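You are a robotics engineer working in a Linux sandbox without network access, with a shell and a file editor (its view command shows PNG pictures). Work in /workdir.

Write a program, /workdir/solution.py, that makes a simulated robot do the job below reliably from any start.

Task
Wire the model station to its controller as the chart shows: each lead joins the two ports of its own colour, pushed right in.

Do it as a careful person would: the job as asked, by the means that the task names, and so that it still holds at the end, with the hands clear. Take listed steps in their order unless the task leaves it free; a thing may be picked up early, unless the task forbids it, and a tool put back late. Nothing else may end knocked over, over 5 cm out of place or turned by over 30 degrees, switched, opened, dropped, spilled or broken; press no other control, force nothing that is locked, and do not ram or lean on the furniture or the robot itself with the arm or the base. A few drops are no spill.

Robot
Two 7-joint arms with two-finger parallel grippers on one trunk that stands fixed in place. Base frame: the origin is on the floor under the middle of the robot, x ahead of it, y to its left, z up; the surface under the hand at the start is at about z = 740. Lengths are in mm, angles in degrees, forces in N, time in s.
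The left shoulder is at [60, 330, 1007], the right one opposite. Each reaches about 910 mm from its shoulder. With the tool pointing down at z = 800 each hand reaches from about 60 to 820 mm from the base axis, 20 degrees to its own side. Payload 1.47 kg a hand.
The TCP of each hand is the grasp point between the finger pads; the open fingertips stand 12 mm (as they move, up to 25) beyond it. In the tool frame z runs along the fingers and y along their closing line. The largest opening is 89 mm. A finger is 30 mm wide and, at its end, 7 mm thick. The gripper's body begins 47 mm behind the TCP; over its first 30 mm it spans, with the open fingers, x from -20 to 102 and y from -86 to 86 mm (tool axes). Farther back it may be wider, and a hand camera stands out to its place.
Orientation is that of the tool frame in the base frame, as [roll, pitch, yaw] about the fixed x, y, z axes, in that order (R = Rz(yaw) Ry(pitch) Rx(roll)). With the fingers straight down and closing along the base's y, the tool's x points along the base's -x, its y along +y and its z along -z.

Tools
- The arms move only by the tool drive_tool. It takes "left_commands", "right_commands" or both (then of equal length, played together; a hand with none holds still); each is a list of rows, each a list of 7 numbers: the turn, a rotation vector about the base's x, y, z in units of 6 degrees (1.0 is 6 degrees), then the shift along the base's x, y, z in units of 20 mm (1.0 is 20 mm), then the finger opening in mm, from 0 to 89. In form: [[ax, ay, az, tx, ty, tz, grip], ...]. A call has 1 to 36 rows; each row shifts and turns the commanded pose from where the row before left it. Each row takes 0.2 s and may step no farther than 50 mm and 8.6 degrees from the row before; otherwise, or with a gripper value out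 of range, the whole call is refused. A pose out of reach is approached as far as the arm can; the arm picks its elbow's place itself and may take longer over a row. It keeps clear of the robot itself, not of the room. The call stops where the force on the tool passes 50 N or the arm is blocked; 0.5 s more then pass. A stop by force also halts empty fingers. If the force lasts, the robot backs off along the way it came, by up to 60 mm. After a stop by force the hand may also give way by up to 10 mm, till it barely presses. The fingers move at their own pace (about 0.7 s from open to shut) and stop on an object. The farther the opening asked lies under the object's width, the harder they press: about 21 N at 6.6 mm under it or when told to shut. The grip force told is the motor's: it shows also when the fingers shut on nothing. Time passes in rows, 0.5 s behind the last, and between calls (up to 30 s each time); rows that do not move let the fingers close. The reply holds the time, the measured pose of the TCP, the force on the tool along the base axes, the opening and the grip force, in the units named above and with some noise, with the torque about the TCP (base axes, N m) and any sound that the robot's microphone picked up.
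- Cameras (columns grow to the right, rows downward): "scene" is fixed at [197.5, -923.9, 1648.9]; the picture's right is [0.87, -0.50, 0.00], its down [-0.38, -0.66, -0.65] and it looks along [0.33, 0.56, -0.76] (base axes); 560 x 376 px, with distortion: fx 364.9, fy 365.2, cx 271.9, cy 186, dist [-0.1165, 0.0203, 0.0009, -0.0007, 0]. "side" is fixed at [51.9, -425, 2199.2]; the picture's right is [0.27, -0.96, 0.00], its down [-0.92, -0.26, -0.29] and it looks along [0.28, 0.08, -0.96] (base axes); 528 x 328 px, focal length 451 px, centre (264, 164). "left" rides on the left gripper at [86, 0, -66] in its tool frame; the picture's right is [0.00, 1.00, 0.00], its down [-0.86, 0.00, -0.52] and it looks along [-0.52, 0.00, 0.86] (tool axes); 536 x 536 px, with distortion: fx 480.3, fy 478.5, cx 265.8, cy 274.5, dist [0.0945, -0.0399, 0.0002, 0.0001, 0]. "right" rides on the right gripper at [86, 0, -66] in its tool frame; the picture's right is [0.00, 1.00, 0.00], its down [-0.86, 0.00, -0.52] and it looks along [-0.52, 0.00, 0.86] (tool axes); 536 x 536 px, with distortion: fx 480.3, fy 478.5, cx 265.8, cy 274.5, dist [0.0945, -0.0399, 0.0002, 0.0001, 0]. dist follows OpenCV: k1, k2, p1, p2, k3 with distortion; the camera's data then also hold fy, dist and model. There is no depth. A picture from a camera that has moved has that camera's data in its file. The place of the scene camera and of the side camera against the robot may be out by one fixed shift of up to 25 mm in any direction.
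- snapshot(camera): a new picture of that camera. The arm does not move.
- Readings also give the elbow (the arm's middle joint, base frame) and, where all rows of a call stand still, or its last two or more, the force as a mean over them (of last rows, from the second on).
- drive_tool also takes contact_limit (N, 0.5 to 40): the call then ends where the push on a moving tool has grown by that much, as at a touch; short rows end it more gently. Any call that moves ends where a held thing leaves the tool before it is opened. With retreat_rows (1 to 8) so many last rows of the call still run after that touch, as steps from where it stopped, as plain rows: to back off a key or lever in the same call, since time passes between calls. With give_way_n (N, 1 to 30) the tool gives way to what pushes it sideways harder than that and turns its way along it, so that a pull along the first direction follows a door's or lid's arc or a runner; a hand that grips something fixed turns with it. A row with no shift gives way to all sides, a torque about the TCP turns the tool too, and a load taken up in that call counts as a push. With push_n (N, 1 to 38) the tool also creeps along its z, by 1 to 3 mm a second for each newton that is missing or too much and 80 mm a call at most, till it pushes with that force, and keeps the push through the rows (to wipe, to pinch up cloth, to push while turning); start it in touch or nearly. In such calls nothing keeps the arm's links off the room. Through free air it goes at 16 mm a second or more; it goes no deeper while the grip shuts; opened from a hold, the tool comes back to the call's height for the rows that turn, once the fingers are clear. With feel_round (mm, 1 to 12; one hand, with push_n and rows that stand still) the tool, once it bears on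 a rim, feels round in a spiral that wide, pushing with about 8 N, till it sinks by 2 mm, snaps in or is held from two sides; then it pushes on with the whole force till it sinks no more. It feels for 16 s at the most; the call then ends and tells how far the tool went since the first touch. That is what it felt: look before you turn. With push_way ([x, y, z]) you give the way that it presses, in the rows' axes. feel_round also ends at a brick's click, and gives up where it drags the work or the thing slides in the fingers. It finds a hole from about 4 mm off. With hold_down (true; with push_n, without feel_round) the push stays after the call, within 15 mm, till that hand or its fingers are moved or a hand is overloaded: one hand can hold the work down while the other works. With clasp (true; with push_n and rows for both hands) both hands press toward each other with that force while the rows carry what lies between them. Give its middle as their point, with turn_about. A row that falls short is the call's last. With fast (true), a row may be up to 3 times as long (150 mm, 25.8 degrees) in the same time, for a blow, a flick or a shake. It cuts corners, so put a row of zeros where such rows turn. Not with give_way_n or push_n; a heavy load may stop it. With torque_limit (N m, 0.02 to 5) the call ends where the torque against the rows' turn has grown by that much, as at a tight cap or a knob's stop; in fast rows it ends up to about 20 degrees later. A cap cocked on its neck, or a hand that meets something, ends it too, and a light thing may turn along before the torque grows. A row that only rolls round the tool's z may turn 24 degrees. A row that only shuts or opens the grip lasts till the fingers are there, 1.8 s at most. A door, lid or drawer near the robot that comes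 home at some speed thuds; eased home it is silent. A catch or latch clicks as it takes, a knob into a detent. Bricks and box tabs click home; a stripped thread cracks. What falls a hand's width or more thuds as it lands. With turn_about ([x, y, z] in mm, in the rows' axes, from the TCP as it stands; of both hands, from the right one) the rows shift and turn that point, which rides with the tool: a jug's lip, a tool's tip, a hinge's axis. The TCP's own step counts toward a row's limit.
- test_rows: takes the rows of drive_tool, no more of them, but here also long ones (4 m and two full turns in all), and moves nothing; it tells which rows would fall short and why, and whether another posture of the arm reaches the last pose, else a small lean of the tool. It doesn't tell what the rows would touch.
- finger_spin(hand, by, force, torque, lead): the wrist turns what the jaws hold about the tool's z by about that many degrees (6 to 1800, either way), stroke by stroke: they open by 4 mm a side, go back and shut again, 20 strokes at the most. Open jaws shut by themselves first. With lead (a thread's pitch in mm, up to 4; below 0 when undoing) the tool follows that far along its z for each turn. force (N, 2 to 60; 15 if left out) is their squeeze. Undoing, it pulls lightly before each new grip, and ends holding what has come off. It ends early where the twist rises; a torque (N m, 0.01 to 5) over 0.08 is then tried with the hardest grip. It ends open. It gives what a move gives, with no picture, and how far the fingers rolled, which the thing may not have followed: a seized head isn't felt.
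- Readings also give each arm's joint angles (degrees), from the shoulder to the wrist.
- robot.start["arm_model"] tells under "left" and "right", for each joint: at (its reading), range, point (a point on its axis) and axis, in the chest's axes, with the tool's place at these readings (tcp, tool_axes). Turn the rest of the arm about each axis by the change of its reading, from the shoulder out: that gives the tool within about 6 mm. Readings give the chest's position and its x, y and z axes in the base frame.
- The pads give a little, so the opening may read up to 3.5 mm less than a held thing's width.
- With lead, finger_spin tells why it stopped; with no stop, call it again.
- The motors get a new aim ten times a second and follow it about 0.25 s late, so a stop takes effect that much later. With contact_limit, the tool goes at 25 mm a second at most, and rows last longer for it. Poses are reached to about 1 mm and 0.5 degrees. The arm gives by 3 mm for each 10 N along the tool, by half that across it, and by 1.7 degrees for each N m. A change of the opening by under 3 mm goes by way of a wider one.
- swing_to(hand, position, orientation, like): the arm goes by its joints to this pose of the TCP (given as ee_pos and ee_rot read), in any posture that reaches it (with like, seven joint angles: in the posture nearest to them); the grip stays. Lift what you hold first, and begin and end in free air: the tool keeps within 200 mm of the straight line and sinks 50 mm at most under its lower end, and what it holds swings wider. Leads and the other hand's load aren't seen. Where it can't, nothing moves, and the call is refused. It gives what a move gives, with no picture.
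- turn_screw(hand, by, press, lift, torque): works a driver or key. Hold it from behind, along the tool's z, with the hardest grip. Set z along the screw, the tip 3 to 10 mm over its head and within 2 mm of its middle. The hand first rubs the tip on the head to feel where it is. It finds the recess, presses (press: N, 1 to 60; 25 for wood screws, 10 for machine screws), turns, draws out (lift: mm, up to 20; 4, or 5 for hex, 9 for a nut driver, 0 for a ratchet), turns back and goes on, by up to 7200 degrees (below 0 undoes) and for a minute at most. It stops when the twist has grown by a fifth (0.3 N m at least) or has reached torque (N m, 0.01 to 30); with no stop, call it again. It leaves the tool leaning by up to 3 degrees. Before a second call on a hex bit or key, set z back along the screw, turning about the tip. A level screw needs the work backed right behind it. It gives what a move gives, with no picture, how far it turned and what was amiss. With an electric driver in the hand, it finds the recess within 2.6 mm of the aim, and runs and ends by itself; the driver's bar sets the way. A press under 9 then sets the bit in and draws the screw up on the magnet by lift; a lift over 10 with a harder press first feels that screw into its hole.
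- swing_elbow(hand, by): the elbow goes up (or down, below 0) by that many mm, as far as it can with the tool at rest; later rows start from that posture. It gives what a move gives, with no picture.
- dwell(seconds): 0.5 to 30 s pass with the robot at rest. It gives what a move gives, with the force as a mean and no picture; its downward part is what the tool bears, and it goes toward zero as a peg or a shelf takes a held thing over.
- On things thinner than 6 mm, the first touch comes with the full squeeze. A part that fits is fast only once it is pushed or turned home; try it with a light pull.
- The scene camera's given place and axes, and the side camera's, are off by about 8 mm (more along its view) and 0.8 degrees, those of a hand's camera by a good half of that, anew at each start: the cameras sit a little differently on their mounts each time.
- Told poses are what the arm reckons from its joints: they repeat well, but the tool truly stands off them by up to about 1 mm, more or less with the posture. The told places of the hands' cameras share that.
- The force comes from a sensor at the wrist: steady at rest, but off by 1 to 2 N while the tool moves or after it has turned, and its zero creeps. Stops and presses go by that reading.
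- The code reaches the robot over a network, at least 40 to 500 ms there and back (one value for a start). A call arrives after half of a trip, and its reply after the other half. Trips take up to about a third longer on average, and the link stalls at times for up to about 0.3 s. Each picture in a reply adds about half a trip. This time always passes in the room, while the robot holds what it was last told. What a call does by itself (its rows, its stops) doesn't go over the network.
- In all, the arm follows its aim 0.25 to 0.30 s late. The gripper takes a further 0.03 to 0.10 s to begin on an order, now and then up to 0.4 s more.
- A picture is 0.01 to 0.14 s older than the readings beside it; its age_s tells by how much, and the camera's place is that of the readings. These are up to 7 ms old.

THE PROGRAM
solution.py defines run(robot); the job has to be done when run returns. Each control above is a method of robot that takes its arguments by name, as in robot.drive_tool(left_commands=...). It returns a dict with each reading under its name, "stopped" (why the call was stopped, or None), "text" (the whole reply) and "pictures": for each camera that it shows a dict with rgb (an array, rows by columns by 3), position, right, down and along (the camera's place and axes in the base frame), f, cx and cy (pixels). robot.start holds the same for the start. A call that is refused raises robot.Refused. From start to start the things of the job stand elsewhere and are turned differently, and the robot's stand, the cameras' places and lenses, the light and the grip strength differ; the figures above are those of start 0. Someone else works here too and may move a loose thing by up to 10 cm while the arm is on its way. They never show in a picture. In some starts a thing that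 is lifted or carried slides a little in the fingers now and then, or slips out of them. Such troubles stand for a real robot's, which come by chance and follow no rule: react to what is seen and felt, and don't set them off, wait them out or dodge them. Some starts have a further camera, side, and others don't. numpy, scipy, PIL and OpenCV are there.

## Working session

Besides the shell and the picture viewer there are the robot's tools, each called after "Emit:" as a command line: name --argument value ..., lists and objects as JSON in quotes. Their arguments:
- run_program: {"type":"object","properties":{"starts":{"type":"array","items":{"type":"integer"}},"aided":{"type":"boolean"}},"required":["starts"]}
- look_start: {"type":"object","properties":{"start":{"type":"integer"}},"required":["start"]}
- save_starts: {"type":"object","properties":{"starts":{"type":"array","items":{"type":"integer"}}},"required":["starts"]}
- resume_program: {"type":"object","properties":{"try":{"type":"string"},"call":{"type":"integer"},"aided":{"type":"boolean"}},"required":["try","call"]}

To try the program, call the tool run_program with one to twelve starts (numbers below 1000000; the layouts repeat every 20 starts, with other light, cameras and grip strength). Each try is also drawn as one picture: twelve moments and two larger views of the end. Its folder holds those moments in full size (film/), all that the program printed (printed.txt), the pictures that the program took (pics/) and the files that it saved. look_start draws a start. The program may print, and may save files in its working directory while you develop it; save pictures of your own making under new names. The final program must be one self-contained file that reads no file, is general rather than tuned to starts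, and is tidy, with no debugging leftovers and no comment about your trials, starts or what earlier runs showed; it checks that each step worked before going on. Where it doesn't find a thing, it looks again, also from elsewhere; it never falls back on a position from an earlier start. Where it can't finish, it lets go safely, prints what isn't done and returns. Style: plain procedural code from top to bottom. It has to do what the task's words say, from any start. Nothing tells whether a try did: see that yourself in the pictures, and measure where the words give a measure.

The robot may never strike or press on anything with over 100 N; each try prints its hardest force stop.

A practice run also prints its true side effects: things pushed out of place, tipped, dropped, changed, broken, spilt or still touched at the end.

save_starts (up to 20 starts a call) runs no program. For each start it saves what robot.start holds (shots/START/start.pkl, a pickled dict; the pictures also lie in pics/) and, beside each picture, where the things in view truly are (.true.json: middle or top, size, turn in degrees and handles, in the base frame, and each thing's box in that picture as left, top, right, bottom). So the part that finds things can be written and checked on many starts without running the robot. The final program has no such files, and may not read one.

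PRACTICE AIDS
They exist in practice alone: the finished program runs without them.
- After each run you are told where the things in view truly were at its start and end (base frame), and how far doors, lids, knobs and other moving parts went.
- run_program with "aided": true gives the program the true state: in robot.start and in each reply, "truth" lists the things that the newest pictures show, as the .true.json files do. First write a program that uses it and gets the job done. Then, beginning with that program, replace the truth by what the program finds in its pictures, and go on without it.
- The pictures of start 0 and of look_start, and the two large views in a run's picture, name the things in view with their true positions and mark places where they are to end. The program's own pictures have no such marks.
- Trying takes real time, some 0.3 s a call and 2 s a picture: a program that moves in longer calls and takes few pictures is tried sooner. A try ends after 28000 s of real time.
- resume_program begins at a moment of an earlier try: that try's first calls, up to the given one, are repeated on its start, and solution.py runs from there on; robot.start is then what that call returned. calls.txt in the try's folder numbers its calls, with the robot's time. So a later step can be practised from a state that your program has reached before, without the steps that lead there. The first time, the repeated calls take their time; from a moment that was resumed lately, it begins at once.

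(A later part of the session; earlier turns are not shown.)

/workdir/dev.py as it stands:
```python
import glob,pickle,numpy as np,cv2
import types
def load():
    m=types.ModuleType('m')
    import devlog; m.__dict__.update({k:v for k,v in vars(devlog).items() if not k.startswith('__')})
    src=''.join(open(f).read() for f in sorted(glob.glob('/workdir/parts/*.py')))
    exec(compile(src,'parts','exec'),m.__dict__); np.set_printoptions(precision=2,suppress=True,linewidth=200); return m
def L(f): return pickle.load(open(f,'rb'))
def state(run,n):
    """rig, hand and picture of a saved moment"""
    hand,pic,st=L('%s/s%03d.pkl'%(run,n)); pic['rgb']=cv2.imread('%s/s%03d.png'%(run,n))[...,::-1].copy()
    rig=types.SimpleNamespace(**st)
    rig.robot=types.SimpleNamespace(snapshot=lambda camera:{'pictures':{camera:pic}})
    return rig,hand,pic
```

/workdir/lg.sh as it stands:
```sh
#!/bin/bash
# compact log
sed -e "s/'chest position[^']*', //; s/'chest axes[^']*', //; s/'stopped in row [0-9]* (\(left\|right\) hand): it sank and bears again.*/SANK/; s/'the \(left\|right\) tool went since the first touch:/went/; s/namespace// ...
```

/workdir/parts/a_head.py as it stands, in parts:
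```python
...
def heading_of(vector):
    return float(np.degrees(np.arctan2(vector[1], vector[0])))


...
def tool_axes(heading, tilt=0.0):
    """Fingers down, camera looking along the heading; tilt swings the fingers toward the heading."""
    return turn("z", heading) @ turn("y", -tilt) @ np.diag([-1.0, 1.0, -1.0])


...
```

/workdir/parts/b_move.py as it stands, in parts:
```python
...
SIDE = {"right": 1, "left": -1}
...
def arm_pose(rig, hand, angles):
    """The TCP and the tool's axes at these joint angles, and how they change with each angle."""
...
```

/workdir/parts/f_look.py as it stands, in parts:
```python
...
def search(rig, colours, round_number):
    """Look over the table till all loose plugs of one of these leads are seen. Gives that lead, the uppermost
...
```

View /workdir/v/m.png

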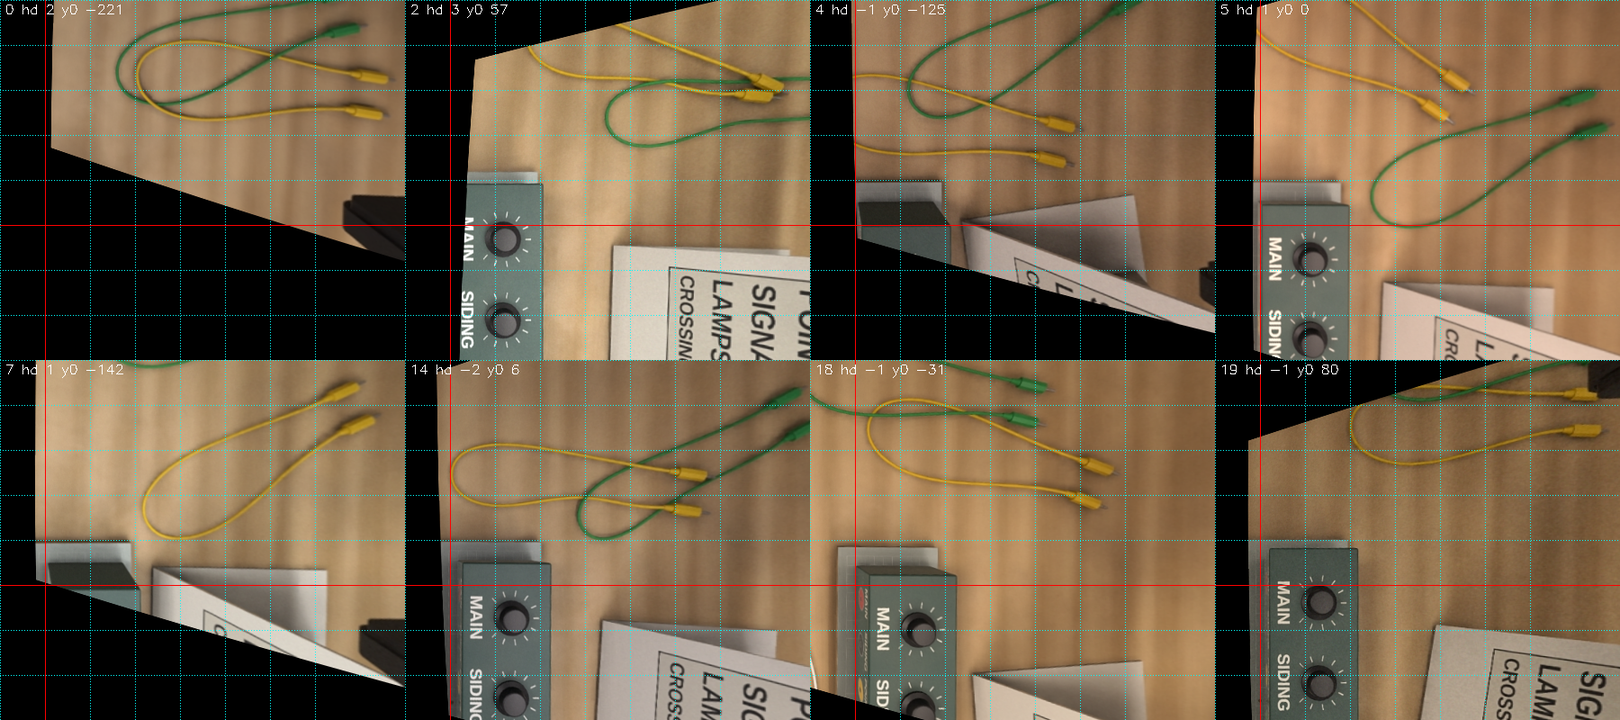

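```bash
cd /workdir && f(){ ./lg.sh runs/006_start$1 210 | grep -v -e ready -e pull -e 'feel' -e ' down True' -e ' ports ' -e 'port offset' -e 'force on the tool changed' -e ' shut 1[12]' -e ' touch '; }; f 18 | sed -n '/round 4/,$p' | grep -v '^[0-9|]* search right .(.black., 0, 0, ..)' | tail -n +16 | head -60; echo; f 0 | sed -n '/round 5/,$p' | head -50
```

```text
218|391 close [([372.5, 34.5], 91.0, 0.9)]
235|423 search right [('black', 2, 0, []), ('yellow', 1, 0, [])]
239|430 search left [('black', 2, 43, [([808.0, 303.0], -28.0, 0.87), ([788.0, 266.0], -27.0, 0.85)]), ('yellow', 1, 98, [([850.0, 104.0], -22.0, 0.94), ([836.0, 66.0], -19.0, 0.93)])]
239|430 === round 7 yellow 0
239|430 fetch yellow left (place=array([593.5, 160.5, 746. ]), heading=68.11727429267809) 68.1 179.3 150
245|441 cable 2.4
249|456 laid True 2.4
254|466 === round 8 yellow 1
254|466 plan ('controller', 'yellow') [449.5  71.5 746. ] 82.0 (hand='left', start=82.0, end=-0.7358720774835206)
258|474 close [([374.0, 67.5], 87.0, 0.93), ([447.0, 70.0], 82.0, 0.92)]
271|496 plan ('station', 'yellow') [376.  69. 746.] 87.0 (hand='right', start=87.0, end=-0.7358720774835206)
274|502 close [([375.0, 68.5], 86.0, 0.92)]
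291|530 search right [('black', 1, 0, [])]
295|537 search left [('black', 2, 44, [([808.0, 303.0], -28.0, 0.86), ([788.0, 266.0], -27.0, 0.85)])]
295|537 === round 9 black 0
295|537 fetch black left (place=array([623.7, 345. , 746. ]), heading=147.70167685507744) 147.7 179.3 150
301|547 cable 2.4
305|561 laid True 2.4
310|570 search right [('black', 1, 92, [([461.0, 136.0], 77.0, 0.85), ([538.0, 70.0], 50.0, 0.7)])]
310|570 === round 10 black 1
310|570 plan ('controller', 'black') [538.5  70.5 746. ] 50.0 None
310|570 shift black left (place=array([440.1,  58.1, 746. ]), heading=69.5133513888214) 69.5 89.3
318|585 cable 2.4
321|595 shifted True 2.4
326|604 search right [('black', 4, 62, [([418.0, 113.0], 88.0, 0.84), ([538.0, 70.0], 52.0, 0.82)])]
326|604 === round 11 black 2
326|604 plan ('controller', 'black') [538.5  70.  746. ] 52.0 None
326|604 shift black left (place=array([414.8,  34.3, 746. ]), heading=79.66924006244864) 79.7 89.3
334|620 cable 2.4
337|631 shifted True 2.4
342|639 search right [('black', 3, 81, [([538.0, 69.0], 52.0, 0.84), ([454.0, 106.0], 103.0, 0.83)])]
342|639 === round 12 black 3
342|639 plan ('controller', 'black') [537.5  69.  746. ] 52.0 None
342|639 shift black left (place=array([467.5,  39.2, 746. ]), heading=75.69323567287039) 75.7 89.3
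350|653 cable 2.4
353|664 shifted True 2.4
358|672 search right [('black', 1, 87, [([537.0, 68.0], 52.0, 0.87), ([420.0, 94.0], 107.0, 0.84)])]
358|672 === round 13 black 4
358|672 plan ('controller', 'black') [537.   68.5 746. ] 52.0 None
358|672 shift black left (place=array([433.9,  33.8, 746. ]), heading=77.62458359766478) 77.6 89.3
366|687 cable 2.4
369|698 shifted True 2.4
374|707 search right [('black', 4, 50, [([538.0, 70.0], 52.0, 0.83), ([370.0, 94.0], 121.0, 0.82)])]
374|707 === round 14 black 5
374|707 plan ('controller', 'black') [538.   69.5 746. ] 52.0 None
374|707 shift black left (place=array([397.1,  24.1, 746. ]), heading=80.97344342178297) 81.0 89.3
382|722 cable 2.8
385|734 shifted True 2.8
390|743 search right [('black', 3, 70, [([443.0, 98.0], 122.0, 0.86), ([538.0, 69.0], 54.0, 0.85)])]
390|743 === round 15 black 6
390|743 plan ('controller', 'black') [537.5  69.  746. ] 54.0 None
390|743 shift black left (place=array([468.7,  41. , 746. ]), heading=74.65629280263732) 74.7 89.3
398|758 cable 2.8
401|769 shifted True 2.8
406|778 search right [('black', 1, 75, [([538.0, 69.0], 54.0, 0.86), ([417.0, 94.0], 108.0, 0.85)])]
406|778 === round 16 black 7
406|778 plan ('controller', 'black') [537.5  69.  746. ] 54.0 None
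406|778 shift black left (place=array([431.3,  42.1, 746. ]), heading=83.32780628111837) 83.3 89.3
414|792 cable 2.4
417|802 shifted True 2.4

189|385 === round 5 yellow 0
189|385 fetch yellow left (place=array([674., -11., 746.]), heading=177.84516682005525) -2.2 181.8 230
195|398 cable 2.9
199|416 laid True 2.9
204|426 search right [('yellow', 1, 76, [([296.0, -135.0], 92.0, 0.94)]), ('green', 0, 0, [])]
208|435 search left [('yellow', 1, 86, [([296.0, -135.0], 92.0, 0.94), ([554.0, -44.0], 15.0, 0.9)]), ('green', 2, 82, [([824.0, 46.0], 15.0, 0.92), ([800.0, 10.0], 22.0, 0.9)])]
208|435 === round 6 yellow 1
208|435 fetch yellow left (place=array([ 385.3, -296.3,  746. ]), heading=-156.5481749173085) 203.5 181.8 230
214|450 cable 1.9
218|466 laid True 1.9
223|476 search right [('yellow', 1, 102, [([305.0, -105.0], 90.0, 0.94), ([401.0, -34.0], 46.0, 0.89)]), ('green', 0, 0, [])]
223|476 === round 7 yellow 2
223|476 plan ('controller', 'yellow') [401. -34. 746.] 46.0 None
223|476 shift yellow left (place=array([368.5, -71.1, 746. ]), heading=61.13898337239578) 61.1 91.8
231|493 cable 2.9
234|504 shifted True 2.9
239|513 search right [('yellow', 1, 99, [([305.0, -105.0], 90.0, 0.94), ([342.0, -115.0], 88.0, 0.93)]), ('green', 0, 0, [])]
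239|513 === round 8 yellow 3
239|513 plan ('controller', 'yellow') [ 342. -115.  746.] 88.0 (hand='right', start=88.0, end=1.7831899567405003)
241|517 close [([303.5, -104.0], 90.0, 0.93), ([340.0, -115.0], 88.0, 0.91)]
255|545 plan ('station', 'yellow') [ 305. -105.  746.] 90.0 (hand='right', start=90.0, end=1.7831899567405003)
258|550 close [([303.0, -104.5], 87.0, 0.93)]
275|580 search right [('green', 0, 0, [])]
279|587 search left [('green', 1, 94, [([823.0, 46.0], 15.0, 0.91), ([800.0, 10.0], 23.0, 0.89)])]
279|587 === round 9 green 0
279|587 fetch green left (place=array([564.3, -45.5, 746. ]), heading=106.24077906315391) 106.2 181.8 230
285|599 cable 2.4
289|614 laid True 2.4
294|624 search right [('green', 1, 88, [([372.0, -62.0], 101.0, 0.91), ([360.0, -34.0], 79.0, 0.84)])]
294|624 === round 10 green 1
294|624 plan ('controller', 'green') [371.5 -61.5 746. ] 101.0 (hand='right', start=101.0, end=361.7831899567405)
296|627 close [([370.0, -61.5], 102.0, 0.91), ([358.5, -32.5], 79.0, 0.87)]
296|627 shift green left (place=array([ 383.4, -114.5,  746. ]), heading=105.40292270756183) 105.4 91.8
304|644 cable 2.9
307|654 shifted True 2.9
312|663 search right [('green', 1, 66, [([360.0, -42.0], 83.0, 0.91), ([345.0, -112.0], 85.0, 0.8)])]
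312|663 === round 11 green 2
312|663 plan ('controller', 'green') [360.5 -42.  746. ] 83.0 (hand='right', start=83.0, end=361.7831899567405)
314|667 close [([358.0, -41.0], 83.0, 0.91)]
328|698 plan ('station', 'green') [ 345.  -112.5  746. ] 85.0 (hand='right', start=85.0, end=1.7831899567405003)
331|706 close [([309.5, -124.0], 89.0, 0.9)]
331|706 plan ('station', 'green') [ 309.5 -124.   746. ] 89.0 (hand='right', start=89.0, end=1.7831899567405003)
333|708 close [([309.5, -124.0], 89.0, 0.9)]
355|751 search right [('green', 1, 54, [([312.0, -124.0], 90.0, 0.91)])]
355|751 === round 12 green 0
355|751 plan ('station', 'green') [ 312.5 -124.5  746. ] 90.0 (hand='right', start=90.0, end=1.7831899567405003)
357|755 close [([310.5, -124.0], 90.0, 0.89)]
371|782 END 12 {'red': 0, 'black': 0, 'yellow': 0, 'green': 0, 'white': 0, 'blue': 0}
```

```bash
cd /workdir && cat > ed.py <<'E'
def sub(f,a,b,n=1):
    s=open('/workdir/parts/'+f).read(); assert s.count(a)>=1,(f,a); open('/workdir/parts/'+f,'w').write(s.replace(a,b) if n==0 else s.replace(a,b,n))
def fn(f,name,new):
    """replace a top-level function"""
    import re
    s=open('/workdir/parts/'+f).read(); a=s.index('def %s('%name)
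    m=re.search(r'\n\n\n(?=\S)|\n*\Z',s[a:]); b=a+m.end()
    open('/workdir/parts/'+f,'w').write(s[:a]+(new.strip('\n')+'\n\n\n' if new.strip() else '')+s[b:])
E
python3 - <<'E'
from ed import *
fn('b_move.py','posture','''
def reach_for(rig, hand, position, wanted, angles, locked):
    """Joint angles for a pose, found from a guess while one joint stays as it is; None if there are none."""
    free = np.arange(7) != locked
    angles = np.array(angles, float)
    for _ in range(30):
        reached, axes, slope = arm_pose(rig, hand, angles)
        off = np.append(position - reached, 200 * Rotation.from_matrix(wanted @ axes.T).as_rotvec())
        if np.linalg.norm(off) < 0.5:
            return angles
        change = np.linalg.solve(slope[:, free].T @ slope[:, free] + 0.001 * np.eye(6), slope[:, free].T @ off)
        angles[free] += change * min(1, 15 / np.abs(change).max())
    return None


def posture(rig, hand, position, heading, tilt=0.0):
    """Easy joint angles for a pose and their strain, or None. Headings a full turn apart wind the wrist differently.
    The elbow stays upright unless it has to lean to keep the last joint off its stop."""
    model = rig.model[hand]
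    low, high = np.array(model["range"]).T
    low[3] = max(low[3], 25)
    bearing = heading_of(position - np.array(model["point"][0]))
    spin = SIDE[hand] * (bearing - heading + 180)
    if abs(spin) > high[6] + 30:
        return None
    wanted = tool_axes(heading, tilt)
    angles = reach_for(rig, hand, position, wanted, [SIDE[hand] * bearing, 0, 0, 110, 0, 60, spin], 2)
    lean = 0.0 if angles is None else angles[6] - np.clip(angles[6], low[6] + 12, high[6] - 12)
    if lean:
        ahead = 1 if angles[1] > 0 else -1
        twist = ahead * np.degrees(np.arctan2(1.5 * lean, abs(angles[1])))
        guess = angles + [twist, ahead * abs(lean), -twist, 0, lean, 0, -lean]
        angles = reach_for(rig, hand, position, wanted, guess, 6)
    if angles is None or (angles < low + 5).any() or (angles > high - 5).any():
        return None
    excess = (angles - np.clip(angles, low + 18, high - 18))[:6]
    return SimpleNamespace(angles=angles, strain=3 * (abs(lean) + np.abs(excess).sum()))
''')
E
cat > t_ik.py <<'E'
from dev import *
import time
m=load()
s=L('shots/0/start.pkl')
rig=m.SimpleNamespace(now=s,model=s['arm_model'])
t=time.time();n=0
for h,hd in (('right',0),('right',360),('left',0)):
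   for x,z in ((440,880),(470,801),(480,880),(555,801),(555,880)):
        out=''
        for y in range(100,-800,-50):
            f=m.posture(rig,h,np.array([x,y,z]),hd);n+=1
            out+=' %4s'%('-' if not f else int(f.strain))
        print('%5s %3d'%(h,hd),x,z,out)
print(' '*17,''.join(' %4d'%y for y in range(100,-800,-50)))
print((time.time()-t)/n)
for y in (-450,-400,-350,-300,-200,-150):
  for z in (880,801): print(y,z,m.posture(rig,'right',np.array([465,y,z]),0))
E
python3 t_ik.py
```

```text
right   0 440 880     -    -    -    -    -    -  107   86   64   41   19    0    0    0    0    0    0    0
right   0 470 801     -    -    -    -    -  122  103   84   63   42   21    2    0    0    0    0    0    0
right   0 480 880     -    -    -    -    -  120  102   83   63   42   22    3    0    0    0    0    0    0
right   0 555 801     -    -    -    -  125  110   95   78   61   44   26   10    0    0    0    0    0    0
right   0 555 880     -    -    -    -  125  110   95   78   61   44   26   10    0    0    0    0    0    0
right 360 440 880     0    0    0    0    0    0    0   15   37   60   82  103  123    -    -    -    -    -
right 360 470 801     0    0    0    0    0    0    0   17   38   59   80   99  118    -    -    -    -    -
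right 360 480 880     0    0    0    0    0    0    0   18   38   59   79   98  117    -    -    -    -    -
right 360 555 801     0    0    0    0    0    0    6   23   40   57   75   91  107  122    -    -    -    -
right 360 555 880     0    0    0    0    0    0    6   23   40   57   75   91  107  122    -    -    -    -
 left   0 440 880     0    0    0    0    0    0    0    0    -    -    -    -    -    -    -    -    -    -
 left   0 470 801     0    0    0    0    0    0    0    0    -    -    -    -    -    -    -    -    -    -
 left   0 480 880     0    0    0    0    0    0    0    -    -    -    -    -    -    -    -    -    -    -
 left   0 555 801     0    0    0    0    0    0    -    -    -    -    -    -    -    -    -    -    -    -
 left   0 555 880     0    0    0    0    0    0    -    -    -    -    -    -    -    -    -    -    -    -
                    100   50    0  -50 -100 -150 -200 -250 -300 -350 -400 -450 -500 -550 -600 -650 -700 -750
0.004799301535994918
-450 880 namespace(angles=array([-31.33,  -2.13,  14.75, 134.67,   0.67,  47.42, 163.  ]), strain=1.4532367862391027)
-450 801 namespace(angles=array([-13.65,   7.85,  -2.86, 138.48,   0.66,  33.67, 163.  ]), strain=1.4555835228813407)
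-400 880 namespace(angles=array([-69.5 ,  -8.06,  59.05, 136.84,   9.36,  47.71, 163.  ]), strain=21.5465338183717)
-400 801 namespace(angles=array([ 31.95,   8.16, -41.13, 140.71,   9.74,  33.51, 163.  ]), strain=21.54915610543597)
-350 880 namespace(angles=array([-73.7 , -14.79,  69.58, 137.53,  18.42,  49.23, 163.  ]), strain=42.48378303921896)
-350 801 namespace(angles=array([ 61.6 ,  12.02, -63.13, 141.45,  19.23,  34.57, 163.  ]), strain=42.486555812370824)
-300 880 namespace(angles=array([-74.63, -22.16,  76.48, 136.72,  27.67,  52.14, 163.  ]), strain=63.67671869683966)
-300 801 namespace(angles=array([ 77.13,  17.86, -71.25, 140.62,  28.91,  37.04, 163.  ]), strain=63.67950346986086)
-200 880 namespace(angles=array([-74.41, -40.84,  84.42, 130.75,  46.65,  63.54, 163.  ]), strain=104.36504618055082)
-200 801 namespace(angles=array([ 93.55,  34.9 , -76.16, 134.42,  48.59,  47.79, 163.  ]), strain=104.36745568195553)
-150 880 namespace(angles=array([105.5 ,  53.95, -95.3 , 125.69,  57.06,  73.59, 163.  ]), strain=122.87040006366155)
-150 801 namespace(angles=array([ 99.19,  47.93, -79.38, 129.3 ,  59.38,  57.98, 163.  ]), strain=122.87249865218644)
```

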